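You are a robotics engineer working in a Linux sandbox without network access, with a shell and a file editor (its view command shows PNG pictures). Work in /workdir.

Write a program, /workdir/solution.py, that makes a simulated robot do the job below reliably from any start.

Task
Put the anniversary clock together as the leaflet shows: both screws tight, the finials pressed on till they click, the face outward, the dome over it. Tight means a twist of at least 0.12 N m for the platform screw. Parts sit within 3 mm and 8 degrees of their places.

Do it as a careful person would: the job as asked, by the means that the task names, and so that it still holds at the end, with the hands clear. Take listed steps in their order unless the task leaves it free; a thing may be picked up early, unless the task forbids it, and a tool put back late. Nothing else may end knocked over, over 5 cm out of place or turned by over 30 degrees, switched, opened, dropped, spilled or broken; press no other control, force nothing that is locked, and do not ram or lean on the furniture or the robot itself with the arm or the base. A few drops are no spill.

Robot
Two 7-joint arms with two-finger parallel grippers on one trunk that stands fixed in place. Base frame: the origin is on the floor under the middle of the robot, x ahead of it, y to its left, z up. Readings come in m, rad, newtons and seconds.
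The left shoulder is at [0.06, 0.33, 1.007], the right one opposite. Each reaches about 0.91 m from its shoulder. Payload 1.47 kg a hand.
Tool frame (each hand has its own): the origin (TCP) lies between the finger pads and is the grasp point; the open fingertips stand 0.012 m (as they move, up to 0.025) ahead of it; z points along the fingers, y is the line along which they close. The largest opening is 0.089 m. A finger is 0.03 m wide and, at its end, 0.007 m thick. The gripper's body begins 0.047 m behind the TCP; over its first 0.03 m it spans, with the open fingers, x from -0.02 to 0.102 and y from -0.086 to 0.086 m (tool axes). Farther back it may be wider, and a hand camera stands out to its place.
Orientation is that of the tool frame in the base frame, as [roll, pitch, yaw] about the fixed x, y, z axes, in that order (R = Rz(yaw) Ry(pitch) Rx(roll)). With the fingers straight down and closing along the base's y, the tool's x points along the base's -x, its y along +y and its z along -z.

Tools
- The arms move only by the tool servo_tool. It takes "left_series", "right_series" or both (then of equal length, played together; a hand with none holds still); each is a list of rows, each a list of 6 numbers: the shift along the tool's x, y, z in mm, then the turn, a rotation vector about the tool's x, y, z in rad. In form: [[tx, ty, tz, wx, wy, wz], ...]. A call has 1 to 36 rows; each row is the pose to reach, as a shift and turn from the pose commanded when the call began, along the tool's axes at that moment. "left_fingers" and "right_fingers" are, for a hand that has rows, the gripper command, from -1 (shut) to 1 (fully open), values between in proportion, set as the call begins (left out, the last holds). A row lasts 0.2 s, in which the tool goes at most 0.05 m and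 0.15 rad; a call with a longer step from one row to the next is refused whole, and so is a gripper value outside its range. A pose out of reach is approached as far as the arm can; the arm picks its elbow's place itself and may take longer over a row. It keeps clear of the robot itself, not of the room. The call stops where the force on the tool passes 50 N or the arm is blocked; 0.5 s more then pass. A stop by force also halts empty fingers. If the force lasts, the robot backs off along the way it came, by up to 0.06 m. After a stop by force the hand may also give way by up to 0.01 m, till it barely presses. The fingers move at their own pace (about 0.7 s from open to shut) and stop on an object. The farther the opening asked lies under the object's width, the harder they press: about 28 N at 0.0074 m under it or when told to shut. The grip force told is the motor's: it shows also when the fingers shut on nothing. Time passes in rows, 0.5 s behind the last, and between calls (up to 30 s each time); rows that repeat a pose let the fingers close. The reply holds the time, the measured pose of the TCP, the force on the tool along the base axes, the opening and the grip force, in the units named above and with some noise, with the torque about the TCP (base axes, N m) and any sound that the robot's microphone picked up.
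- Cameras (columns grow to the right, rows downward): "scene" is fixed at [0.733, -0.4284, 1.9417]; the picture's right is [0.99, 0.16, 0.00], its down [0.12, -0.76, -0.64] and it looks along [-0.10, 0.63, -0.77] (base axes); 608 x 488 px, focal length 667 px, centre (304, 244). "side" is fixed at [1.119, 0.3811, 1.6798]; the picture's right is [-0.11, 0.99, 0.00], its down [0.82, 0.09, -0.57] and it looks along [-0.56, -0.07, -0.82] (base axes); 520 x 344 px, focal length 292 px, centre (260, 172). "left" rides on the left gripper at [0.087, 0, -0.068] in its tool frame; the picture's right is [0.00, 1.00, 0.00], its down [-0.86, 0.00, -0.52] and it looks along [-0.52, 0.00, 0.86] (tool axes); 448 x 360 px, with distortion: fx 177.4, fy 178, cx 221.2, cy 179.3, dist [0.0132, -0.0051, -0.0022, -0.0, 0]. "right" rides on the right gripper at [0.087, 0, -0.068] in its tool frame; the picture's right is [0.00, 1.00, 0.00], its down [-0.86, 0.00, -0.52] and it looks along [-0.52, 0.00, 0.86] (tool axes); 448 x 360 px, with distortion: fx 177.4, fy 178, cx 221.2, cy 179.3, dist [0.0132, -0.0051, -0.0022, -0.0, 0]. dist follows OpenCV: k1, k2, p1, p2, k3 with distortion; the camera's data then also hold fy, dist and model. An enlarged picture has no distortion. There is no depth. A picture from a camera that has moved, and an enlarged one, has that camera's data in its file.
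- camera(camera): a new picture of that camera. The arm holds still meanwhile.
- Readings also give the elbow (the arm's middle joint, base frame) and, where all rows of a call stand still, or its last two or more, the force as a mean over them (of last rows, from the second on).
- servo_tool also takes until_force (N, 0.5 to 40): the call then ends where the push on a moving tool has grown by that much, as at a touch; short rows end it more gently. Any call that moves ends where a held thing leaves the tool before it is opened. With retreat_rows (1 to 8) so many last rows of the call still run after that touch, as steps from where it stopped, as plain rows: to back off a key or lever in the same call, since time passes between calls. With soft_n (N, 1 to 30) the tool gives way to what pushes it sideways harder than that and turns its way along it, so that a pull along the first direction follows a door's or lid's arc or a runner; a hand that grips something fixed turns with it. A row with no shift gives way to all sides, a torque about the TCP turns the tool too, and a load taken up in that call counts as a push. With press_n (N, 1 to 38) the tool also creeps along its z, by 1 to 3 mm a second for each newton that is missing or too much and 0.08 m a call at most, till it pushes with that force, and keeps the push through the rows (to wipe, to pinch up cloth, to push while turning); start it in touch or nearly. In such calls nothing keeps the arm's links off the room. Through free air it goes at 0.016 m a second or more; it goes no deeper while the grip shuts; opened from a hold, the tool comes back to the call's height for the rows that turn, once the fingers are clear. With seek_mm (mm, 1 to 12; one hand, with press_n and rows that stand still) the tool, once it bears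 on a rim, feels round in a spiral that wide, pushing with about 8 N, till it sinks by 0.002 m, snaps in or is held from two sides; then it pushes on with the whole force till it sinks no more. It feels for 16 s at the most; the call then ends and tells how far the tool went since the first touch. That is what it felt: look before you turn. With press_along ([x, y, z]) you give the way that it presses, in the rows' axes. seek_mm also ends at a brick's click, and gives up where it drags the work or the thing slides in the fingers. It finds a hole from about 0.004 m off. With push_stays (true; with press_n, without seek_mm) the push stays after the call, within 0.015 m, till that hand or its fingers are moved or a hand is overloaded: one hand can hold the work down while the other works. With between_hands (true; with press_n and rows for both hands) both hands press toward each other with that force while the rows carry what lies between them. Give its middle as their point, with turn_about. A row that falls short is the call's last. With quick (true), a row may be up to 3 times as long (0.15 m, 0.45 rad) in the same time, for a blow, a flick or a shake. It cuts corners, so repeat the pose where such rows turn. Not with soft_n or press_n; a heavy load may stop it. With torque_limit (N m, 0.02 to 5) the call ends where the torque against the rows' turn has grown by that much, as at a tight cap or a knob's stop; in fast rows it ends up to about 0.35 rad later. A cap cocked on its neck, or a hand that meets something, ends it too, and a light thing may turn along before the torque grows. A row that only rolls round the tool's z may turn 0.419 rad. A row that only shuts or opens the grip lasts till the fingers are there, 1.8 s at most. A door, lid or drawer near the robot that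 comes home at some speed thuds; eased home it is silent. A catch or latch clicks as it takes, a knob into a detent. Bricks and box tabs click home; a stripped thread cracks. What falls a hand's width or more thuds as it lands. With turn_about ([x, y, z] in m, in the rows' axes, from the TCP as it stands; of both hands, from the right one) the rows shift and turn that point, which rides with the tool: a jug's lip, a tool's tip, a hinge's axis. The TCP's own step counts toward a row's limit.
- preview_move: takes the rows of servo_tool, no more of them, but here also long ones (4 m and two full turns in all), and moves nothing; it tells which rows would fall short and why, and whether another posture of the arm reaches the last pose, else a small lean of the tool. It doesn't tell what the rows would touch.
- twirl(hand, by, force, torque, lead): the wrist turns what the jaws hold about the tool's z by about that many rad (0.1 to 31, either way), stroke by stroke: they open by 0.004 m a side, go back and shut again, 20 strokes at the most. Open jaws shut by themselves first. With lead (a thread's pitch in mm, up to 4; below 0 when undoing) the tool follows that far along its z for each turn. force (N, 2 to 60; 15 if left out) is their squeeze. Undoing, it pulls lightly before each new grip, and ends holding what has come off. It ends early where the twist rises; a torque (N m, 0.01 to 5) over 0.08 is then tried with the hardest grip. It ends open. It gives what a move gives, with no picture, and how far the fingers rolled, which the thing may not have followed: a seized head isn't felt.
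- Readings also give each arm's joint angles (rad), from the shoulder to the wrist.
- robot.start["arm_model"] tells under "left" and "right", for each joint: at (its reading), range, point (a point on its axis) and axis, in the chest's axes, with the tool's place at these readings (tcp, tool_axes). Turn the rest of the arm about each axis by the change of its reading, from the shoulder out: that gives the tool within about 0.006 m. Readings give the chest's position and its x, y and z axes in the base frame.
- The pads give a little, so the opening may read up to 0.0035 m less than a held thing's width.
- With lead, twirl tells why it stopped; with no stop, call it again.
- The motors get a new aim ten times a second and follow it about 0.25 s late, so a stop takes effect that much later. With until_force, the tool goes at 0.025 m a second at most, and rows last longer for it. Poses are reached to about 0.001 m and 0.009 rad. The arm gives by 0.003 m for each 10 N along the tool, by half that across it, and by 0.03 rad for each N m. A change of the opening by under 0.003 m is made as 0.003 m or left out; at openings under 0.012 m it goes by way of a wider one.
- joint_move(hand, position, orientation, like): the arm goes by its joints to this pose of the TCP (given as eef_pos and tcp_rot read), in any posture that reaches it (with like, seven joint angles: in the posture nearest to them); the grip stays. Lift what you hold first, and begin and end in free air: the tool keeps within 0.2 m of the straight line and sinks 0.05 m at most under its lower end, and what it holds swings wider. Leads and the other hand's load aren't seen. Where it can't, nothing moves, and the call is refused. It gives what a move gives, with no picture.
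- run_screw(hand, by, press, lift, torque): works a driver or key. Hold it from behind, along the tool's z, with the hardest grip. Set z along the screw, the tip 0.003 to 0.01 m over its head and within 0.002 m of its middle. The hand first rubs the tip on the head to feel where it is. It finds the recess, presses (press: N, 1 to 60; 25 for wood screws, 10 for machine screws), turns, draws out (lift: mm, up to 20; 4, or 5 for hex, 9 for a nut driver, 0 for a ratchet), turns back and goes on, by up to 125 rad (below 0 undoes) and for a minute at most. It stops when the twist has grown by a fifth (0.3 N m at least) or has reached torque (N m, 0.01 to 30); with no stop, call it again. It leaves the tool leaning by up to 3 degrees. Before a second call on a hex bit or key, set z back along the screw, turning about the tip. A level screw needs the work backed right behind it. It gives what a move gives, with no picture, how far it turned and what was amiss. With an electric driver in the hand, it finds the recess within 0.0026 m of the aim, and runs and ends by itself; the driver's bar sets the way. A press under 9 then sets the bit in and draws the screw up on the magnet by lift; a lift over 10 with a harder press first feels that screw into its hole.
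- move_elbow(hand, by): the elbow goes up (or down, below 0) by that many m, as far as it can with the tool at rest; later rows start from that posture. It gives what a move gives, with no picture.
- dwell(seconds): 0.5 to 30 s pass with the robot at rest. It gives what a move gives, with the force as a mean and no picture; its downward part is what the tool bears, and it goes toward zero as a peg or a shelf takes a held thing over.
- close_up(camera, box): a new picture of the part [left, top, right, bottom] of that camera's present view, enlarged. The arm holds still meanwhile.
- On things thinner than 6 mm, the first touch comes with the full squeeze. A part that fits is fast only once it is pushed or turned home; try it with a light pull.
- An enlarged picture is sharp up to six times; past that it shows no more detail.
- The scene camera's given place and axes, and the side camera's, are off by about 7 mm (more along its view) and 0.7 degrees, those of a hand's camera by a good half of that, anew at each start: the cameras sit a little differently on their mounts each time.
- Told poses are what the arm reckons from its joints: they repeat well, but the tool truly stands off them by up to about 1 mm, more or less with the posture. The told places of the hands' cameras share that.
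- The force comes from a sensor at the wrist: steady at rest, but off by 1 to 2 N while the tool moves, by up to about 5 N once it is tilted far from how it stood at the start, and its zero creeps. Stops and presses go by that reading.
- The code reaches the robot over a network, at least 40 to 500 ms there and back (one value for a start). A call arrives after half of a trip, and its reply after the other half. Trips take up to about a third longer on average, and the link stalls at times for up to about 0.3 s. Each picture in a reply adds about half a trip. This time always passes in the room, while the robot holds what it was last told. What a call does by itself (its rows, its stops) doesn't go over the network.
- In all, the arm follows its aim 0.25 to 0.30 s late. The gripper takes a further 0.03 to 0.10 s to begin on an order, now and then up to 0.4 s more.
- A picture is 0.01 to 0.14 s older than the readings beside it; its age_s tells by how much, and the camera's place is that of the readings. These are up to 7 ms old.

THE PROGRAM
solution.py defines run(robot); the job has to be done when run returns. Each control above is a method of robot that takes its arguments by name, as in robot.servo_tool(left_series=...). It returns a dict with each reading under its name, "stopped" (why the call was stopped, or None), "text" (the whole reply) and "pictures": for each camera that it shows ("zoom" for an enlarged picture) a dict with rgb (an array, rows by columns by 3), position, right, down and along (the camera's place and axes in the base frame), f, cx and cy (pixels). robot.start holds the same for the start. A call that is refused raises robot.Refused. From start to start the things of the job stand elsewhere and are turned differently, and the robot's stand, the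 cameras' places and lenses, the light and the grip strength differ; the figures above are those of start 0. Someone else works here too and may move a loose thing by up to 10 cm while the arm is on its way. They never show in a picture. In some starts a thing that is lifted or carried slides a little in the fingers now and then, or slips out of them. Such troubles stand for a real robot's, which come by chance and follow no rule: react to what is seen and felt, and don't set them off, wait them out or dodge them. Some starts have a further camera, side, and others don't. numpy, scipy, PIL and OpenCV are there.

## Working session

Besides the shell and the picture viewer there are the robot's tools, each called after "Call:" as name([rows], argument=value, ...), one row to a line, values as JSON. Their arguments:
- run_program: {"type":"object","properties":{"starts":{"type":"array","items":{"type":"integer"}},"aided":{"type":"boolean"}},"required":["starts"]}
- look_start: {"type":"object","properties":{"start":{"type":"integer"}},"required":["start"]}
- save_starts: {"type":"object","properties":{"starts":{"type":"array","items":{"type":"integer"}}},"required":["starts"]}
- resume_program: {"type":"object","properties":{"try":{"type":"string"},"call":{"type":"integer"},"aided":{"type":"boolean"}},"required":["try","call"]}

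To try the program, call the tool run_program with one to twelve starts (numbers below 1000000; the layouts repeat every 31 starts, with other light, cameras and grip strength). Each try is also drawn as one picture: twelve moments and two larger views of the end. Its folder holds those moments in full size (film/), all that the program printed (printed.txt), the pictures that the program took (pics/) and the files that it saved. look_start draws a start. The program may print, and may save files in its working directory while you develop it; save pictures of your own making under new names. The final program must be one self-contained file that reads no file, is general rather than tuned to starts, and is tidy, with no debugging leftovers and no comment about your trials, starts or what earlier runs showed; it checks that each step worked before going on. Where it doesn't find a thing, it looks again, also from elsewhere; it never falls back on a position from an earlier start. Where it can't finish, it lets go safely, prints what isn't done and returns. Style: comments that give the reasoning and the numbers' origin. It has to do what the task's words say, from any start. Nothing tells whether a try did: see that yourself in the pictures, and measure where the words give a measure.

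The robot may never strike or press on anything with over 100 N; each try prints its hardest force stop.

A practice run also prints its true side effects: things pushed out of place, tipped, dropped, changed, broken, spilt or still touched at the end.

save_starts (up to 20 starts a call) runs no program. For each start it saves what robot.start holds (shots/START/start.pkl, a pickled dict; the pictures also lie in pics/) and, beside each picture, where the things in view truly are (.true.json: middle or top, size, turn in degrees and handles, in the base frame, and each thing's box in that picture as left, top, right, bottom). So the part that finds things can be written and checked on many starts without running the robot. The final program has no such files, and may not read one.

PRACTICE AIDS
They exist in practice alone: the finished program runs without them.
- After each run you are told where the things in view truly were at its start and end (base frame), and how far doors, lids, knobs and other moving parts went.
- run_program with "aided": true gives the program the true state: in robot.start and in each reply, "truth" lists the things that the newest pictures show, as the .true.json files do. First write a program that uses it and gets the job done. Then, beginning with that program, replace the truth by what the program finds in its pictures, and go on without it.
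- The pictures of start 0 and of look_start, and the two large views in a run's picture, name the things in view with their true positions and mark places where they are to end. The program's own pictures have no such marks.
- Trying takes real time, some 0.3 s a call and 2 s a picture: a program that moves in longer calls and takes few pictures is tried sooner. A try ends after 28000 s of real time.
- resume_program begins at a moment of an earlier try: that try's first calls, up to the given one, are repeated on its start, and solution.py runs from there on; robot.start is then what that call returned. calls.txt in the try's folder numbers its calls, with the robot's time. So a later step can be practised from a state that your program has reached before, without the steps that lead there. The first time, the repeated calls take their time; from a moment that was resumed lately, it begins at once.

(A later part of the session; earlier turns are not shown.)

```bash
cd /workdir; head -c 29900 src/h_hands.py
```

```text
# ---------------------------------------------------------------- looking, picking up and putting down

class Hands:
    def __init__(self, robot):
        self.robot, self.link = robot, Link(robot)
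        self.arms = [Arm(self.link, name) for name in HANDS]
        self.lens = {name: robot.start["pictures"][name] for name in HANDS}
        self.world = None

    # ------------------------------------------------------------ moving

    def room(self, arm, but=(), extra=None):
        """What is in this arm's way; unless told otherwise, the other hand is taken to be at rest."""
        return Room(self.world, [*but, *(arm.held or ())[:1]], [(HAND, self.other(arm).rest)] if extra is None else extra)

    def other(self, arm):
        return self.arms[arm is self.arms[0]]

    def move(self, arm, *stations, **options):
        why = arm.go(*stations, **options)
        if why:
            raise Trouble(f"the {arm.name} arm stopped: {why}")

    def cross_over(self, arm, goal, *then, opening=None):
        other = self.other(arm)
        beside = [(HAND, other.pose)] + [(thing.solid, other.pose @ pose) for thing, pose in filter(None, [other.held])]
        up, postures, down = route(arm, self.room(arm, extra=beside), goal, max(arm.opening, opening or 0))
        if up:
            self.move(arm, *up)
        for joints in postures:
            arm.swing_to(joints)
        self.move(arm, *down, *then, opening=opening)

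    def park(self, arm):
        if norm((arm.pose - arm.rest)[:3, 3]) > 0.02:
            self.cross_over(arm, arm.rest)

    def travel(self, arm, goal, *then, opening=None):
        self.park(self.other(arm))
        self.cross_over(arm, goal, *then, opening=opening)

    # ------------------------------------------------------------ pictures

    def enlarged(self, arm, centre, half):
        """An undistorted picture of a part of the hand camera's field: its centre and half its height in pixels."""
        size = np.array(self.lens[arm.name]["rgb"].shape[1::-1])
        half = np.clip(half, size[1] / 12, size[1] / 2) * size / size[1]
        centre = np.clip(centre, half, size - half)
        box = [int(round(v)) for v in (*(centre - half), *(centre + half))]
        # A picture is older than the pose told with it, so it only counts if the arm has not moved meanwhile.
        before = (arm.pose @ CAMERA_MOUNT)[:3, 3]
        for _ in range(5):
            picture = self.robot.close_up(camera=arm.name, box=box)["pictures"]["zoom"]
            if norm(picture["position"] - before) < 0.35 * MM:
                break
            before = np.array(picture["position"])
        return picture

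    def view(self, arm, picture):
        view = View(picture, arm.eye)
        view.hidden_by = [(fingers(arm.opening), view.tool)]
        return view

    def snap(self, arm, point, radius):
        lens = self.lens[arm.name]
        x, y, z = apply(inv(arm.pose @ CAMERA_MOUNT @ arm.eye.offset), point)
        scale = lens["f"] / max(z, 0.03)
        centre = np.array([lens["cx"] + x * scale, lens["cy"] + y * scale])
        return self.view(arm, self.enlarged(arm, centre, radius * scale * np.hypot(1, np.hypot(x, y) / z)))

    def panorama(self, arm):
        """The hand camera's field above the fingers, three times as sharp, from six enlarged pictures."""
        lens, whole = self.lens[arm.name], None
        height, width = lens["rgb"].shape[:2]
        for place in itertools.product((1 / 6, 3 / 6, 5 / 6), (1 / 6, 3 / 6)):
            tile = self.enlarged(arm, np.multiply(place, (width, height)), height / 6 + 3)
            whole = whole or dict(tile, rgb=np.zeros((2 * height, 3 * width, 3), np.uint8),
                                  **{key: 3 * lens[key] for key in ("f", "cx", "cy")})
            s = whole["f"] / tile["f"]
            to_whole = np.array([[s, 0, whole["cx"] - s * tile["cx"]], [0, s, whole["cy"] - s * tile["cy"]]])
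            cv2.warpAffine(tile["rgb"], to_whole, (3 * width, 2 * height), whole["rgb"], borderMode=cv2.BORDER_TRANSPARENT)
        return self.view(arm, whole)

    def vantage(self, arm, point, radius, earlier=(), distance=None, slant=0.6, bearings=(0, -0.35), facing=UP):
        """A pose from which the camera sees a place freely, and from another side than the earlier views.

        About 35 degrees off the vertical is best: from straight above, flat brass glares white.
        """
        room, out = self.room(arm), azimuth(point - arm.shoulder)
        tools = np.array([arm.posed(point, np.sin(lean) * level(out + side) - np.cos(lean) * UP, twist)
                          for lean, side in [(0, 0)] + list(itertools.product((0.3, 0.55, 0.8, 1.05), (-1, -0.5, 0, 0.5, 1)))
                          for twist in np.arange(-2.4, 2.5, 0.4)])
        options = []
        for far, bearing in itertools.product((1, 1.25, 1.6, 2.1), bearings):
            way = far * (distance or max(0.15, 0.09 + 1.3 * radius))
            T = tools.copy()
            T[:, :3, 3] = point - T[:, :3, :3] @ apply(CAMERA_MOUNT, way * np.array([0, np.sin(bearing), np.cos(bearing)]))
            sight = (T @ CAMERA_MOUNT)[:, :3, 3] - point
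            sight /= lengths(sight)[:, None]
            cost = (arm.strain(T) + 2 * np.abs(np.arccos(sight[:, 2]) - slant) + 1.5 * (far - 1)
                    + 0.5 * lengths(T[:, :3, 3] - arm.pose[:3, 3]) + 8 * np.maximum(0.35 - np.abs(sight @ facing), 0))
            cost[(T[:, 2, :3] @ hand_shape(FULL_OPENING)[1].T).min(1) + T[:, 2, 3] < self.world.unseen] = np.inf
            for view in earlier:
                cost += 3 * np.maximum(0.8 - np.arccos(np.clip(sight @ unit(view.pose[:3, 3] - point), -1, 1)), 0)
            options += [(c, pose, s, way) for c, pose, s in zip(cost, T, sight) if np.isfinite(c)]
        best = np.inf, None
        for cost, T, sight, way in sorted(options, key=lambda option: option[0]):
            if cost >= best[0]:
                break
            along = (room.coarse - point) @ sight
            aside = lengths(room.coarse - point - np.outer(along, sight))
            cost += 2 * ((along > radius + 0.008) & (along < way) & (aside < min(radius, 0.02) + 0.006)).any()
            if (cost < best[0] and room.free(arm, T, FULL_OPENING if arm.held is None else arm.opening) > 0.015
                    and room.suits(arm, T)):
                best = cost, T
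        if best[1] is None:
            raise Trouble("no place to look from")
        return best[1]

    def look(self, arm, point, radius, earlier=(), margin=0.012, **wishes):
        self.travel(arm, self.vantage(arm, point, radius, earlier, **wishes), opening=None if arm.held else FULL_OPENING)
        return self.snap(arm, point, radius + margin)

    def refit(self, thing, views, prior=FREE, reach=3 * MM, pose=None):
        """The thing's pose by these views, and how much of its outline they bear out."""
        others = self.world.near(thing.middle, thing.solid.radius + 0.06, [thing] + [a.held[0] for a in self.arms if a.held])
        guess = thing.pose if pose is None else pose
        pose, share = fit(thing.solid, guess, views, prior, others, reach)
        if thing.solid is DOME:    # from above, its thin ring is seen edge-on and hardly shows
            share = max(share, fit(KNOB, pose, views, belief([3e-4] * 3 + [1e-3] * 3), others, MM)[1])
        if thing.solid is FACE and sum(dial_shows(view, pose, others) for view in views) < -0.08:
            share = 0.0
        if thing.kind.round:    # its spin doesn't show, and must not wander
            pose = pose @ turn(z=-to_row(inv(guess) @ pose)[5])
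        return pose, share

    # ------------------------------------------------------------ picking up and putting down

    def pick(self, plan, views):
        arm, grip, thing = plan.arm, plan.grip, plan.thing
        spin = inv(thing.pose) @ plan.taken
        self.travel(arm, backed(plan.taken @ grip.pose, 0.04),
                    backed(plan.taken @ grip.pose, 0.022), opening=grip.width + plan.spare + 0.01)
        # A last look, for someone may have moved it meanwhile.
        view = self.snap(arm, thing.middle, thing.solid.radius + 0.008)
        pose, share = self.refit(thing, views + [view], self.resting_belief(thing.pose))
        _, there = self.refit(thing, [view], belief([3e-4] * 3 + [0.02] * 3), MM, pose)
        self.note("last look", thing, pose, [view], share, there)
        if there < 0.3:
            raise Trouble(f"the {thing.kind.name} is no longer where it was")
        thing.pose = pose
        goal = pose @ spin @ grip.pose
        self.move(arm, backed(goal, 0.02), backed(goal, 0.012), opening=grip.width + plan.spare, step=0.008)
        self.grasp(plan, pose @ spin)
        self.move(arm, backed(arm.aim, 0.012), backed(arm.aim, 0.04), step=0.012)

    def grasp(self, plan, pose):
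        """The last stretch to a part that has this pose, and the grip."""
        arm, grip, thing, goal = plan.arm, plan.grip, plan.thing, pose @ plan.grip.pose
        grip.cost += 0.7    # unless it works now, another grip is tried next
        if arm.go(goal, step=2 * MM, until_force=4) and norm(arm.pose[:3, 3] - goal[:3, 3]) > 2 * MM:
            raise Trouble(f"the fingers met something on their way to the {thing.kind.name}")
        arm.grip(max(grip.width - 0.008, 0))
        self.note("grip", thing.kind.name, grip.width, arm.opening, to_row(inv(goal) @ arm.pose) * 1000)
        if abs(arm.opening - grip.width) > (4.5 if thing.solid is SCREWDRIVER else 2) * MM:    # its handle isn't round
            raise Trouble(f"the fingers closed to {arm.opening / MM:.1f} mm on the {thing.kind.name}")
        grip.cost -= 0.7
        # The pads centre the part and square it up; only its place and lean in their plane stay as they were.
        at_point = inv(grip.pose) @ shift(*grip.point)
        at_point[:3, :3] = np.eye(3)
        error = to_row(inv(at_point) @ inv(arm.pose) @ goal @ at_point) * [1, 0, 1, 0, 1, 0]
        arm.gripped = at_point @ from_row(error) @ inv(at_point) @ inv(grip.pose)
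        arm.held, arm.plan, arm.width = (thing, arm.gripped), plan, arm.opening

    def meeting(self, giver, plan):
        """A pose of the screwdriver between the shoulders that suits both hands, and its spin in the taking one."""
        taker, room, options = plan.arm, self.room(giver, extra=()), []
        for ahead, aside, height in itertools.product((0.56, 0.5, 0.44), (0, 0.08, -0.08), (0.26, 0.32, 0.38)):
            place = np.array([ahead, aside, self.world.table + height])
            poses = np.concatenate([frame(place, np.sin(tilt) * level(s * bearing) + np.cos(tilt) * UP, UP) @ ROUND
                                    for tilt in (0.6, 0.8, 1.0) for bearing in (1.6, 2.0) for s in SIDES])
            for spin in spins(4):    # the handle has four flats
                hands = (giver, poses @ inv(giver.held[1])), (taker, poses @ spin @ plan.grip.pose)
                cost = sum(np.maximum(arm.strain(T), arm.strain(T @ shift(z=-0.08))) + T[:, 2, 2]
                           + np.where(T[:, 1, 2] * arm.shoulder[1] < -0.12, 0, np.inf) for arm, T in hands)
                options += [(c + 3 * (height - ahead), T, spin) for c, T in zip(cost, poses) if np.isfinite(c)]
        for _, pose, spin in sorted(options, key=lambda option: option[0]):
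            if all(room.free(arm, T, 0.05) > 0.015 and room.suits(arm, T)
                   for arm, at in ((giver, pose @ inv(giver.held[1])), (taker, pose @ spin @ plan.grip.pose))
                   for T in (at, at @ shift(z=-0.08))):
                return pose, spin
        raise Trouble("no place where the hands can meet")

    def hand_over(self, giver):
        plan = giver.plan.passes_to
        taker, (pose, spin) = plan.arm, self.meeting(giver, plan)
        self.travel(giver, pose @ inv(giver.held[1]))
        self.sight_blade(giver)
        pose = giver.pose @ giver.held[1] @ spin
        self.cross_over(taker, *[pose @ plan.grip.pose @ shift(z=-back) for back in (0.08, 0.035)], opening=plan.grip.width + 0.016)
        try:
            self.grasp(plan, pose)
            plan.passes_to = giver.plan
        finally:    # one hand keeps it, whatever happens
            free = giver if taker.held else taker
            free.held = None
            free.grip(free.opening + 0.016)
            self.move(free, free.aim @ shift(z=-0.08), step=0.015)
        return taker

    def put_back(self, arm, look=True):
        if arm.plan.grip in FROM_BEHIND:
            arm = self.hand_over(arm)
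        self.set_down(arm, arm.plan.taken, look)

    @staticmethod
    def resting_belief(pose):
        return FLAT if abs(pose[2, 2]) > 0.99999 else FREE

    def pads(self, arm):
        """The tool's axes at the pinched place, in the held part's frame."""
        return inv(arm.gripped) @ shift(*apply(arm.gripped, arm.plan.grip.point))

    @staticmethod
    def feel_hold(arm):
        thing = arm.held[0]
        if arm.opening < max(arm.plan.grip.width - 7 * MM, MM):    # the fingers have closed on nothing
            arm.held = None
        if abs(arm.opening - arm.width) > (4 if thing.solid is SCREWDRIVER else 2.5) * MM or not arm.held:
            raise Trouble(f"the {thing.kind.name} has slipped")

    def in_hand(self, arm):
        """Look at the held part, and allow for any slide in the fingers."""
        if arm.held[0].solid is SCREWDRIVER:
            return self.sight_blade(arm)
        self.feel_hold(arm)
        thing, pose, pads = arm.held[0], arm.gripped, self.pads(arm)
        view = self.snap(arm, apply(arm.pose @ pose, thing.solid.middle), thing.solid.radius + 0.008)
        held, reach = view.tool @ pose, 1.5 * MM + 0.03 * thing.solid.radius
        seen, share = self.refit(thing, [view], belief([4e-4, 2e-4, 8e-4, 0.005, 0.01, 0.005], pads), reach, held)
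        if share < 0.55:
            # It may have slid down or swung. One view shows little of that, so it has to fit clearly better.
            prior = belief([8e-4, 2e-4, 15e-4, 0.008, 0.04, 0.008], pads)
            slid = max((self.refit(thing, [view], prior, reach, backed(held @ pads, -drop * MM) @ turn(y=lean) @ inv(pads))
                        for drop in (0, 3, 6, 9) for lean in (0, 0.12, -0.12)), key=lambda fitted: fitted[1])
            if slid[1] > share + 0.18:
                seen, share = slid
                arm.gripped = inv(view.tool) @ seen
        if share < 0.25:
            raise Trouble(f"the {thing.kind.name} does not sit in the fingers as it was taken")
        self.note("in hand", thing, seen, [view], share, to_row(inv(pads) @ inv(pose) @ inv(view.tool) @ seen @ pads) * 1000)
        arm.held = thing, inv(view.tool) @ seen

    def sight_blade(self, arm):
        """The screwdriver may have swung between the pads; its blade shows best by how much."""
        self.feel_hold(arm)
        (driver, before), pads = arm.held, self.pads(arm)
        view = self.snap(arm, apply(arm.pose @ before, BLADE.middle), 0.02)
        prior, held = belief([1e-4, 1e-4, 1e-4, 0.02, 0.04, 0.02], pads), view.tool @ before
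        guesses = [held @ pads @ turn(x, y) @ inv(pads) for x in (-0.015, 0.015) for y in np.arange(-0.12, 0.13, 0.03)]
        pose, share = max((fit(BLADE, T, [view], prior, [(HANDLE, T)], 2 * MM, spacing=3) for T in guesses),
                          key=lambda fitted: fitted[1] - 10 * norm((fitted[0] - held)[:3, 3]))
        self.note("blade", Thing(BLADE, pose), pose, [view], share, (pose - held)[:3, 3] * 1000)
        if share < 0.42:
            raise Trouble("the driver's blade is not where it should be")
        arm.held = driver, inv(view.tool) @ pose

    def let_go(self, arm):
        (thing, pose), arm.held = arm.held, None
        thing.pose = arm.pose @ pose
        arm.grip(max(arm.plan.grip.width, arm.opening) + LET_GO_BY)
        self.move(arm, backed(arm.aim, 0.01), backed(arm.aim, 0.04), step=0.015)

    def set_down(self, arm, pose, look=True):
        def tool(height):
            return raised(pose @ inv(arm.held[1]), height)

        self.travel(arm, tool(0.03), tool(0.014))
        if look:
            self.in_hand(arm)
        self.move(arm, tool(0.012))
        lowest = apply(pose, arm.held[0].solid.points)
        aloft = (lowest[:, 2] - self.world.ground(lowest)).min() > 0.004 and arm.held[0].solid in (SCREW, WEIGHT)
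        why = arm.go(tool(0 if aloft else -0.003), step=1.5 * MM, until_force=3)
        self.note("set down", bool(why), (arm.pose[:3, 3] - tool(0)[:3, 3]) * 1000)
        self.let_go(arm)

    def free_hands(self):
        """After a trouble: put back what a hand still holds, and get the fingers up and away from the work."""
        self.world.doubt()
        for arm in self.arms:
            with contextlib.suppress(Trouble):
                if arm.held:
                    self.feel_hold(arm)
            with contextlib.suppress(Trouble):
                if arm.held:
                    self.put_back(arm, look=False)
        for arm in self.arms:
            with contextlib.suppress(Trouble):
                if arm.held:    # no way back: let it down where it is
                    arm.go(raised(arm.aim, self.world.table - arm.aim[2, 3]), step=4 * MM, until_force=3)
                    self.let_go(arm)
            with contextlib.suppress(Trouble):
                if arm.aim[2, 3] < self.world.table + 0.22:
                    arm.held = None
                    arm.grip(arm.opening + OPEN_BY)
                    arm.go(backed(arm.aim, 0.04), step=0.01)

    def note(self, *what):
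        pass


# ---------------------------------------------------------------- taking stock

DESK = 0.74     # a desk's usual height; only for the first search, after which it is measured


class Scout(Hands):
    def __init__(self, robot):
        super().__init__(robot)
        self.base, self.vantages, self.sightings = None, {}, []
        self.blanks = []    # places where a close look did not bear out a find

    def glance(self):
        """Find the boards roughly, with all cameras as they stand."""
        pictures = self.robot.start["pictures"]
        for _ in range(3):
            poses = find_boards([View(picture, Eye()) for picture in pictures.values()], DESK + BOARD_THICK)
            if poses:
                self.world = World(DESK)
                self.world.boards = [Thing(solid, T) for solid, T in zip((LEFT_BOARD, RIGHT_BOARD), poses)]
                self.settle_in()
                return
            pictures = {name: self.robot.camera(camera=name)["pictures"][name] for name in pictures}
        raise Trouble("the two boards are nowhere to be seen")

    def settle_in(self):
        """Each hand rests above everything, and as far to its own side as the walls allow.

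        Where the robot stands askew to the table, the nearer arm has room behind it, back to the other shoulder.
        """
        ahead = [apply(inv(self.world.centre), arm.shoulder)[1] for arm in self.arms]
        for arm, own in zip(self.arms, ahead):
            arm.rear += max(own - min(ahead) - 0.1, 0)
            rests = [arm.posed(arm.shoulder + 0.4 * level(np.sign(arm.shoulder[1]) * bearing) + 0.2 * UP, -UP, 0)
                     for bearing in np.arange(0.3, -0.45, -0.1)]
            arm.rest = max(rests, key=lambda T: min(self.room(arm, extra=()).free(arm, T, FULL_OPENING), 0.015))

    def nearer_arm(self, point):
        return min(self.arms, key=lambda arm: norm(arm.shoulder - point))

    def sight_fingers(self, arm, opening):
        """The fingers are the camera's best yardstick: they stand at a known place, right where the work is."""
        arm.grip(opening)
        view = self.snap(arm, apply(arm.pose, [0, 0, 0.008]), opening / 2 + 0.022)
        (solid, pose), view.hidden_by = view.hidden_by[0], []
        self.sightings.append(Sighting(solid, pose, belief([1e-5] * 6), [view]))

    def overview(self, afresh):
        """Two panoramas of each third of the table; afresh, from other sides than the last ones."""
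        views, thirds = [], [apply(self.world.centre, [along, 0.02, 0]) for along in (-0.28, 0, 0.28)]
        for k in sorted(range(3), key=lambda k: min(norm(thirds[k] - arm.pose[:3, 3]) for arm in self.arms)):
            arm, earlier = self.nearer_arm(thirds[k]), self.vantages.get(k, [])[-2:] if afresh else []
            for opening in (0.05, 0.02):
                vantage = self.vantage(arm, thirds[k], 0.02, earlier, distance=0.42, slant=0.4, bearings=(-0.25,))
                self.travel(arm, vantage, opening=FULL_OPENING)
                views.append(self.panorama(arm))
                earlier.append(views[-1])
                if k not in self.vantages:
                    self.sight_fingers(arm, opening)
            self.vantages[k] = earlier
        return views

    def measure_boards(self, views):
        world = self.world
        poses = find_boards(views, world.table + BOARD_THICK) or [board.pose for board in world.boards]
        prior = belief([0.02, 0.02, 1e-4 if self.base else 0.02, 1e-3, 1e-3, 0.1])
        if self.base:
            for board, pose in zip(world.boards, poses):
                board.pose = fit(board.solid, pose, views, prior, reach=0.012, rounds=6)[0]
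            return
        boards = [Sighting(board.solid, pose, prior, views) for board, pose in zip(world.boards, poses)]
        calibrate(boards, 0.014)
        self.sightings += boards
        calibrate(self.sightings, 0.006)
        # A board's dark side blends with its edge, which makes it seem a millimetre lower than it is.
        self.set_table(np.mean([board.pose[2, 3] for board in boards]) + MM - BOARD_THICK, boards)
        around = np.vstack([apply(board.pose, 1.15 * board.solid.cloud) for board in boards])
        for eye in {view.eye for view in views}:
            samples = [view.tones[..., 2][tuple(pixels[view.inside(pixels)].astype(int).T[::-1])]
                       for view in views if view.eye is eye for pixels in [view.project(around)]]
            eye.table_red = np.percentile(np.concatenate(samples), 40)

    def set_table(self, height, boards):
        self.world.table = height
        for board, seen in zip(self.world.boards, boards):
            board.pose = raised(seen.pose, height + BOARD_THICK - seen.pose[2, 3])

    def sight_base(self, base):
        """The base's pose by three close views. Only its rods and what is on them tell its turn, so every turn is tried."""
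        arm, views = self.nearer_arm(base.middle), []
        for _ in range(3):
            views.append(self.look(arm, base.middle, 0.075, views))
        load = [(thing.solid, inv(base.pose) @ thing.pose) for thing in self.world.parts if thing.host]
        upper = Solid([Piece(apply(T, piece.points) / MM, piece.stuff)
                       for solid, T in [(RODS, np.eye(4))] + load for piece in solid.pieces])
        near = self.world.near(base.middle, 0.15, [thing for thing in self.world.parts if thing.host or thing is base])
        pose, share = fit(DISC, upright(base.pose), views, belief([0.005] * 3 + [1e-3] * 3), near, 4 * MM)
        if share < 0.4:
            raise Trouble("the base is not where it was")
        pose, share = max((fit(upper, pose @ turn(z=yaw), views, belief([2e-4] * 3 + [1e-3, 1e-3, 0.1]), [(DISC, pose)], rounds=3)
                           for yaw in np.radians(np.arange(-90, 90, 6))), key=lambda fitted: fitted[1])
        self.note("base turn", Thing(upper, pose), pose, views, share, to_row(inv(base.pose) @ pose) * 1000)
        if share < 0.3:
            raise Trouble("the base's rods are not to be seen")
        return pose, views

    def adopt_base(self, base):
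        """The close views of the base also settle the table's height and the rest of the camera's offset."""
        pose, views = self.sight_base(base)
        self.sightings.append(Sighting(BASE, pose, belief([0.005, 0.005, 0.005, 1e-3, 1e-3, 0.1]), views))
        calibrate(self.sightings, 2 * MM)
        base.pose = self.sightings[-1].pose
        self.set_table(base.pose[2, 3], self.sightings[-3:-1])
        self.base = base

    def follow_base(self, pose, noise):
        """Believe a new pose of the base only if it differs by more than the noise of the views that gave it."""
        ends = [(s * ROD * MM, 0, 0) for s in SIDES]
        if lengths((apply(pose, ends) - apply(self.base.pose, ends))[:, :2]).max() > noise:
            self.world.shift_with_load(self.base, raised(pose, self.base.pose[2, 3] - pose[2, 3]))

    def survey(self, afresh=False):
        """Find anew where everything is; only what is already fitted on the base is kept."""
        world = self.world
        world.doubt()
        views = self.overview(afresh)
        self.measure_boards(views)
        coarse = Search(world, views, world.centre[:3, 3], 0.7, 4 * MM)
        world.top = coarse.table_top()
        coarse.keep_to(world.top)
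        for board in world.boards:
            coarse.explain(board)
        world.scenery = list(filter(None, [coarse.leaflet()])) or world.scenery
        world.parts = [thing for thing in world.parts if thing.host]
        search = Search(world, views, world.centre[:3, 3], 0.6, 1.5 * MM)
        search.keep_to(world.top, *world.scenery)
        for thing in world.boards + world.scenery:
            search.explain(thing, 2 * MM if thing in world.boards else 8 * MM)

        base = next(search.parts([KINDS["base"]]), None)
        if self.base:
            if base:    # its turn doesn't show from afar
                self.follow_base(shift(*(base.pose - self.base.pose)[:3, 3]) @ self.base.pose, 3 * MM)
            base = self.base
        elif not base:
            raise Trouble("the base is nowhere to be seen")
        world.parts.append(base)
        for thing in world.parts:
            search.explain(thing)
        dome = search.dome()
        small = [kind for name, kind in KINDS.items() if name not in ("base", "dome")]
        for thing in itertools.chain(filter(None, [dome]), search.parts(small)):
            world.parts.append(thing)
            search.explain(thing)
        # Finds beyond the kit's count are glints or shadows: the least clear go, and those that failed a close look.
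        for kind in small:
            found = sorted((thing for thing in world.parts if thing.kind is kind), key=self.credit, reverse=True)
            for thing in found[kind.count:]:
                world.parts.remove(thing)
        self.note("survey", views)
        if not dome or not world.scenery:
            raise Trouble("the dome or the leaflet is nowhere to be seen")
        world.unseen = 0.0
        if self.base:
            self.follow_base(self.sight_base(base)[0], MM)
        else:
            self.adopt_base(base)

    def credit(self, thing):
        return thing.share + 9 * bool(thing.host) - 0.3 * sum(norm(thing.middle - place) < 0.01 for place in self.blanks)

    def loose(self, kind):
        return [thing for thing in self.world.parts if thing.kind is kind and not thing.host]

    def examine(self, arm, thing):
        """Settle a part's pose from two sides, trying the other ways of lying that look alike from afar."""
        kind, views = thing.kind, []
        for _ in range(2):
            views.append(self.look(arm, thing.middle, thing.solid.radius, views,
                                   facing=thing.pose[:3, 1] if thing.solid is FACE else UP))
        turns = spins(2) if thing.solid is FACE else spins(1)
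        pose, _ = max((self.refit(thing, views, reach=4 * MM, pose=raised(thing.pose @ spin, lift))
                       for lift in (0, 0.006, -0.006) for spin in turns), key=lambda fitted: fitted[1])
        middle = pose @ shift(*thing.solid.middle)
        rivals = [pose, thing.pose]
        if kind.name in ("weight", "screw"):
            rivals += [shift(*middle[:3, 3] - apply(T, thing.solid.middle)) @ T for T in rough_poses(kind, 3)]
        elif kind.name == "movement":
            rivals.append(middle @ turn(z=np.pi) @ shift(*-thing.solid.middle))
        elif kind.name == "platform":    # its faces differ only by the pins, which can't fail to show if they are on top
            down, up = sorted((pose, pose @ shift(z=PLATFORM_THICK * MM) @ turn(x=np.pi)), key=lambda T: T[2, 2])
            pins = fit(PLATE_PINS, up, views, belief([5e-4] * 3 + [0.01] * 3), [(PLATE, up)], 1.5 * MM)[1]
            self.note("pins", pins)
            rivals = [up if pins > 0.35 else down]
        pose, share = max((self.refit(thing, views, self.resting_belief(T), 1.5 * MM, T) for T in rivals),
                          key=lambda fitted: fitted[1])
        # A part that stands nearly upright stands quite upright, unless that fits clearly worse.
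        sign = np.sign(pose[2, 2])
        if abs(pose[2, 2]) > 0.99:
            about = shift(*apply(pose, thing.solid.middle))
            level_pose = about @ swing(sign * pose[:3, 2], UP) @ inv(about) @ pose
            level_pose, level_share = self.refit(thing, views, FLAT, MM, level_pose)
            if level_share > share - 0.04:
                pose, share = level_pose, level_share
        self.note("examine", thing, pose, views, share)
        if share < 0.4:
            self.blanks.append(thing.middle)
            raise Trouble(f"the {kind.name} is not where it was")
        thing.pose = pose
        return views
```

```bash
cd /workdir; tail -c +29901 src/h_hands.py; cat src/g_find.py
```

```text
# ---------------------------------------------------------------- finding things on the table

class Chart:
    """A level square as a picture: its columns run along the base's x, its rows along y."""

    def __init__(self, centre, half, step):
        self.step, self.z, self.n = step, centre[2], 2 * int(half / step) + 1
        self.corner = np.array(centre[:2]) - step * (self.n // 2)

    def place(self, pixels):
        pixels = np.asarray(pixels, float)
        return np.concatenate([self.corner + self.step * pixels, np.full((*pixels.shape[:-1], 1), self.z)], -1)

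    def places(self):
        return self.place(np.stack(np.meshgrid(np.arange(self.n), np.arange(self.n)), -1))

    def about(self, point, half):
        """The rows and columns round a point."""
        column, row = np.clip((point[:2] - self.corner) / self.step, 0, self.n - 1)
        return tuple(slice(max(int(c - half / self.step), 0), int(c + half / self.step) + 1) for c in (row, column))

    def lay(self, view, image):
        """An image of that view, as if all that it shows were painted on the square; zero where it shows nothing."""
        return cv2.remap(image, view.project(self.places).astype(np.float32), None, cv2.INTER_LINEAR)

    def cast(self, view, points):
        """Where points come to lie in such an image."""
        eye = view.pose[:3, 3]
        on_square = eye + (points - eye) * ((self.z - eye[2]) / np.minimum(points[:, 2:] - eye[2], -0.02))
        return (on_square[:, :2] - self.corner) / self.step


def paint(image, pixels, value, margin=0):
    ring = cv2.convexHull((np.clip(pixels, -3e4, 3e4) * 16).astype(np.int32))
    cv2.fillConvexPoly(image, ring, value, cv2.LINE_8, 4)
    if margin:
        cv2.polylines(image, [ring], True, value, max(int(2 * margin), 1), cv2.LINE_8, 4)


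def grown(mask, by):
    size = 2 * int(round(by)) + 1
    return cv2.dilate(mask.astype(np.uint8), cv2.getStructuringElement(cv2.MORPH_ELLIPSE, (size, size))) > 0


def blueness(view):
    """From 0 to 1. Blue exceeds red by 0.14 of their sum on the boards, and by 0.02 at most on table and walls."""
    r, _, b = cv2.split(view.smooth)
    ratio = (b - r) / (b + r + 16)
    return np.clip((ratio - np.percentile(ratio, 70) - 0.03) / 0.05, 0, 1)


def find_boards(views, height):
    """Poses of the left and the right board, to about 10 mm; None unless both show."""
    chart = Chart([0.5, 0, height], 1.0, 5 * MM)
    blue = np.max([chart.lay(view, blueness(view)) for view in views], axis=0)
    small = Chart([0, 0, 0], 0.23, chart.step)
    yaws, scores = np.radians(np.arange(0, 90, 2)), []
    for yaw in yaws:
        out = (np.abs(apply(turn(z=-yaw), small.places))[..., :2].max(-1) - 0.1325).astype(np.float32)
        inside, rim = out < 0, (out > 0) & (out < 0.03)
        scores.append(cv2.filter2D(blue, -1, np.float32(inside / inside.sum() - rim / rim.sum())))
    score, found = np.max(scores, axis=0), []
    for _ in range(2):
        row, column = np.unravel_index(score.argmax(), score.shape)
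        if score[row, column] < 0.35:
            return None
        found.append((chart.place([column, row]), yaws[np.array(scores)[:, row, column].argmax()], score[row, column]))
        score[lengths(chart.places - found[-1][0]) < 0.27] = 0
    left, right = sorted(found, key=lambda board: -azimuth(board[0]))
    return [max((shift(*place) @ turn(z=yaw) @ quarter for quarter in spins(4)), key=lambda T: T[:3, 0] @ (right[0] - left[0]))
            for place, yaw, _ in (left, right)]


def match_kernel(image, chart, half, shape, yaws):
    """The best score and pose of a level pattern; shape gives its weights from x and y in its own frame."""
    places, best = Chart([0, 0, 0], half, chart.step).places, (-np.inf, None)
    for yaw in yaws:
        x, y, _ = np.moveaxis(apply(turn(z=-yaw), places), -1, 0)
        within, without = shape(x, y)
        scores = cv2.filter2D(image, -1, np.float32(within / within.sum() - without / without.sum()),
                              borderType=cv2.BORDER_CONSTANT)
        if scores.max() > best[0]:
            best = scores.max(), shift(*chart.place(np.unravel_index(scores.argmax(), scores.shape)[::-1])) @ turn(z=yaw)
    return best


def rough_poses(kind, steps=1):
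    """The ways in which a part may be met with, so many times 15 degrees apart."""
    rests = list(kind.rests) + {
        "face": [np.eye(4)],    # in its holder
        "platform": [raised(kind.rests[0], 0.0095), kind.resting(10), kind.resting(20, 90)]}.get(kind.name, [])
    return [yaw @ rest for rest in rests for yaw in ROUND[:1 if kind.round and abs(rest[2, 2]) > 0.999 else None:steps]]


class Search:
    """Views laid onto one chart of the table, in which parts are told by their silhouettes.

    What stands out from the ground is its redness, (r - g) / (r + g). Counted from the green table's,
    it is -0.02 on the boards, 0.035 on steel and paper and over 0.07 on brass and wood.
    """

    def __init__(self, world, views, centre, half, step):
        self.world, self.chart = world, Chart([*centre[:2], world.table + 4 * MM], half, step)
        self.views, self.red, self.open = views, [], []
        for view in views:
            # The hand fills the picture from 9 degrees under the camera's axis down.
            shown = view.rgb.any(2) & (np.arange(view.size[1])[:, None] < view.centre[1] + 0.16 * view.f)
            steep = lengths(self.chart.places - view.pose[:3, 3]) < 1.7 * (view.pose[2, 3] - self.chart.z)
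            red = self.chart.lay(view, view.tones[..., 2]) - view.eye.table_red
            # The table's own tint drifts by up to 0.02 with the angle of view.
            cells = cv2.resize(red, None, fx=step / 0.009, fy=step / 0.009, interpolation=cv2.INTER_AREA)
            self.red.append(red - cv2.resize(np.clip(ndimage.percentile_filter(cells, 30, 9), -0.003, 0.02), red.shape))
            self.open.append(np.float32((self.chart.lay(view, np.float32(shown)) > 0.99) & steep))

    def keep_to(self, top, leaflet=None):
        """Heed only what lies within this outline of the table's top, and not under the leaflet's easel."""
        mask = np.zeros_like(self.open[0])
        paint(mask, (top - self.chart.corner) / self.chart.step, 1)
        if leaflet:
            easel = apply(leaflet.pose, [(s * x, y, 0) for s in SIDES for x, y in ((0.21, 0), (0.28, 0.03), (0.4, 0.4))])
            paint(mask, (easel[:, :2] - self.chart.corner) / self.chart.step, 0)
        self.open = [weights * mask for weights in self.open]

    def explain(self, thing, margin=2 * MM):
        """From now on, pass over the pixels that a known thing accounts for."""
        for view, red, weights in zip(self.views, self.red, self.open):
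            for glass in thing.solid.clear:    # it tints what lies behind it
                tint = np.zeros_like(red)
                paint(tint, self.chart.cast(view, apply(thing.pose, glass.points)), 0.011)
                red += tint
            left = np.ones_like(weights)
            for piece in thing.solid.pieces:
                ground = piece.stuff == BLUE
                paint(left, self.chart.cast(view, apply(thing.pose, piece.points)), int(ground),
                      0 if ground else margin / self.chart.step)
            weights *= left

    def clues(self, k, steel, window=np.s_[:]):
        """+1 where view k shows that stuff, -1 where it shows bare ground, 0 where it can't tell."""
        scale = ([0.008, 0.028, 0.06, 0.09], [-1, 1, 1, -0.5]) if steel else ([0.008, 0.03, 0.07], [-1, 0.7, 1])
        return np.float32(np.interp(self.red[k][window], *scale) * self.open[k][window])

    def mean_red(self):
        return np.float32(sum(np.clip(red, -0.03, 0.06) * weights for red, weights in zip(self.red, self.open))
                          / np.maximum(sum(self.open), 1))

    # ------------------------------------------------------------ the large things

    def table_top(self):
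        """Round the largest patch that is neither reddish, as floor and walls are, nor dark in any view."""
        other = sum(self.open) == 0
        for view, red, weights in zip(self.views, self.red, self.open):
            light = self.chart.lay(view, view.smooth[..., 1])
            other |= (weights > 0) & ((red > 0.015) | (light < 0.55 * np.median(light[weights > 0])))
        labels, _ = ndimage.label(~grown(other, 0.01 / self.chart.step))
        largest = grown(labels == np.bincount(labels[labels > 0]).argmax(), 0.008 / self.chart.step)
        return self.chart.place(cv2.convexHull(cv2.findNonZero(np.uint8(largest)))[:, 0])[:, :2]

    def leaflet(self):
        """By its lower edge: paper behind it, and bare table before it and beyond its ends."""
        def shape(x, y):
            sheet = (np.abs(x) < 0.21) & (y > 0) & (y < 0.025)
            return sheet, (np.abs(x) < 0.25) & (np.abs(y) < 0.025) & ~sheet

        facing = azimuth(self.world.centre[:3, 0])
        score, pose = match_kernel(self.mean_red(), self.chart, 0.26, shape, facing + np.radians(np.arange(-30, 31, 1.5)))
        prior = belief([0.02, 0.01, 0.002, 0.03, 0.002, 0.05])
        return score > 0.02 and Thing(LEAFLET, fit(LEAFLET, raised(pose, -4 * MM), self.views, prior, (), 0.015, spacing=10)[0])

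    def dome(self):
        """By the brass ring at its foot; the glass hardly shows."""
        def shape(x, y):
            off = np.abs(np.hypot(x, y) - 0.063)
            return off < 0.002, (off > 0.005) & (off < 0.009)

        score, pose = match_kernel(self.mean_red(), self.chart, 0.075, shape, [0])
        pose[2, 3] = self.world.ground(apply(pose, DOME.points)).max()
        pose, share = fit(DOME, pose, self.views_of(pose[:3, 3], 0.06), reach=0.01, rounds=6)
        return score > 0.008 and share > 0.3 and part("dome", pose)

    # ------------------------------------------------------------ the parts

    def agreement(self, places):
        """From -1 to 1: how much the views agree that something not yet explained is at these places."""
        total, count = 0, 0
        for view, red, weights in zip(self.views, self.red, self.open):
            at = np.float32(self.chart.cast(view, places.reshape(-1, 3)).reshape(*places.shape[:-1], 2))
            red, weights = (cv2.remap(image, at, None, cv2.INTER_LINEAR) for image in (red, weights))
            total, count = total + np.clip((red - 0.018) / 0.01, -1, 1) * weights, count + weights
        return np.float32(total / np.maximum(count, 1.4))

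    def sites(self):
        """Where the views agree on something low over the ground, the bulkiest first."""
        step, sites = self.chart.step, []
        for height in (4 * MM, 22 * MM):
            places = self.chart.places.copy()
            places[..., 2] = self.world.ground(places) + height
            filled = np.float32(cv2.GaussianBlur(self.agreement(places), (0, 0), 1.5 * MM / step) > 0.5)
            bulk = cv2.GaussianBlur(filled, (0, 0), 6 * MM / step) * filled
            peaks = (bulk == ndimage.maximum_filter(bulk, int(0.014 / step))) & (bulk > 0.06)
            sites += list(places[peaks][np.argsort(-bulk[peaks])])
        return sites

    def views_of(self, point, radius):
        """The nearest three views in which something round a point is still open to question."""
        window = self.chart.about(point, radius)
        views = [view for view, weights in zip(self.views, self.open) if weights[window].mean() > 0.15]
        return sorted(views, key=lambda view: norm(view.pose[:3, 3] - point))[:3]

    def match(self, solid, poses, reach):
        """The best of these poses, each shifted by up to reach: by what area the views favour it, and the pose."""
        chart, r, best = self.chart, int(reach / self.chart.step), (0.0, None)
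        middle = apply(poses[0], solid.middle)
        shown = [self.views.index(view) for view in self.views_of(middle, solid.radius)]
        window = chart.about(middle, 2.5 * solid.radius + reach + 0.01)
        corner = np.array([window[1].start, window[0].start])
        clues = {k: self.clues(k, solid is SCREW, window) for k in shown}
        pieces = [piece for piece in solid.pieces if piece.stuff != HOLE]
        points, cuts = np.vstack([piece.points for piece in pieces]), np.cumsum([len(piece.points) for piece in pieces])
        for T in poses:
            gain = np.zeros((2 * r + 1,) * 2)
            for k in shown:
                pixels = chart.cast(self.views[k], apply(T, points)) - corner
                low, high = np.floor(pixels.min(0)).astype(int), np.ceil(pixels.max(0)).astype(int) + 1
                if (low >= r).all() and (high + r <= clues[k].shape[::-1]).all():
                    mask = np.zeros((high - low)[::-1], np.float32)
                    for ring in np.split(pixels - low, cuts[:-1]):
                        paint(mask, ring, 1)
                    gain += cv2.matchTemplate(clues[k][low[1] - r:high[1] + r, low[0] - r:high[0] + r], mask, cv2.TM_CCORR)
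            gain *= chart.step ** 2 / max(len(shown), 1)
            if gain.max() > best[0]:
                row, column = np.unravel_index(gain.argmax(), gain.shape)
                best = gain.max(), shift((column - r) * chart.step, (row - r) * chart.step) @ T
        return best

    def identify(self, site, kinds):
        """The part that accounts best for what shows at a site, if its edges bear it out."""
        foot, rivals = shift(*site[:2], self.world.ground(site)), []
        for kind in kinds:
            solid = kind.solid
            _, T = self.match(solid, [foot @ pose for pose in rough_poses(kind)], 0.6 * solid.radius + 4 * MM)
            if T is not None:
                about = shift(*apply(T, solid.middle))
                # Near a board's edge it may stand at either height.
                grounds = np.unique(self.world.ground((about @ spins(8) @ shift(x=0.008))[:, :3, 3]))
                rivals.append((*self.match(solid, [raised(about @ turn(z=a) @ inv(about) @ T, ground - foot[2, 3])
                                                   for a in (0, -0.09, 0.09) for ground in grounds], 7 * MM), kind))
        best = 0.0, None
        for gain, T, kind in sorted(rivals, key=lambda rival: -rival[0]):
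            if gain > max(best[0], 15 * MM ** 2):
                middle, small = apply(T, kind.solid.middle), kind.solid.radius < 0.02
                prior = belief([0.004, 0.004, 0.0006] + [0.03 if small else 0.3] * 2 + [0.3], inv(T) @ shift(*middle))
                T, share = fit(kind.solid, T, self.views_of(middle, kind.solid.radius), prior,
                               self.world.near(middle, kind.solid.radius + 0.06), 5 * MM, spacing=3)
                if share > 0.35 and gain * share ** 2 > best[0]:
                    best = gain * share ** 2, part(kind.name, T, share)
        return best[1]

    def parts(self, kinds):
        """Find one part after another; the caller explains each before it asks for the next."""
        for site in self.sites():
            for _ in range(3):
                near = site + Chart([0, 0, 0], 2 * MM, MM).places
                thing = self.agreement(near).mean() > 0.3 and self.identify(site, kinds)
                if not thing:
                    break
                yield thing
```

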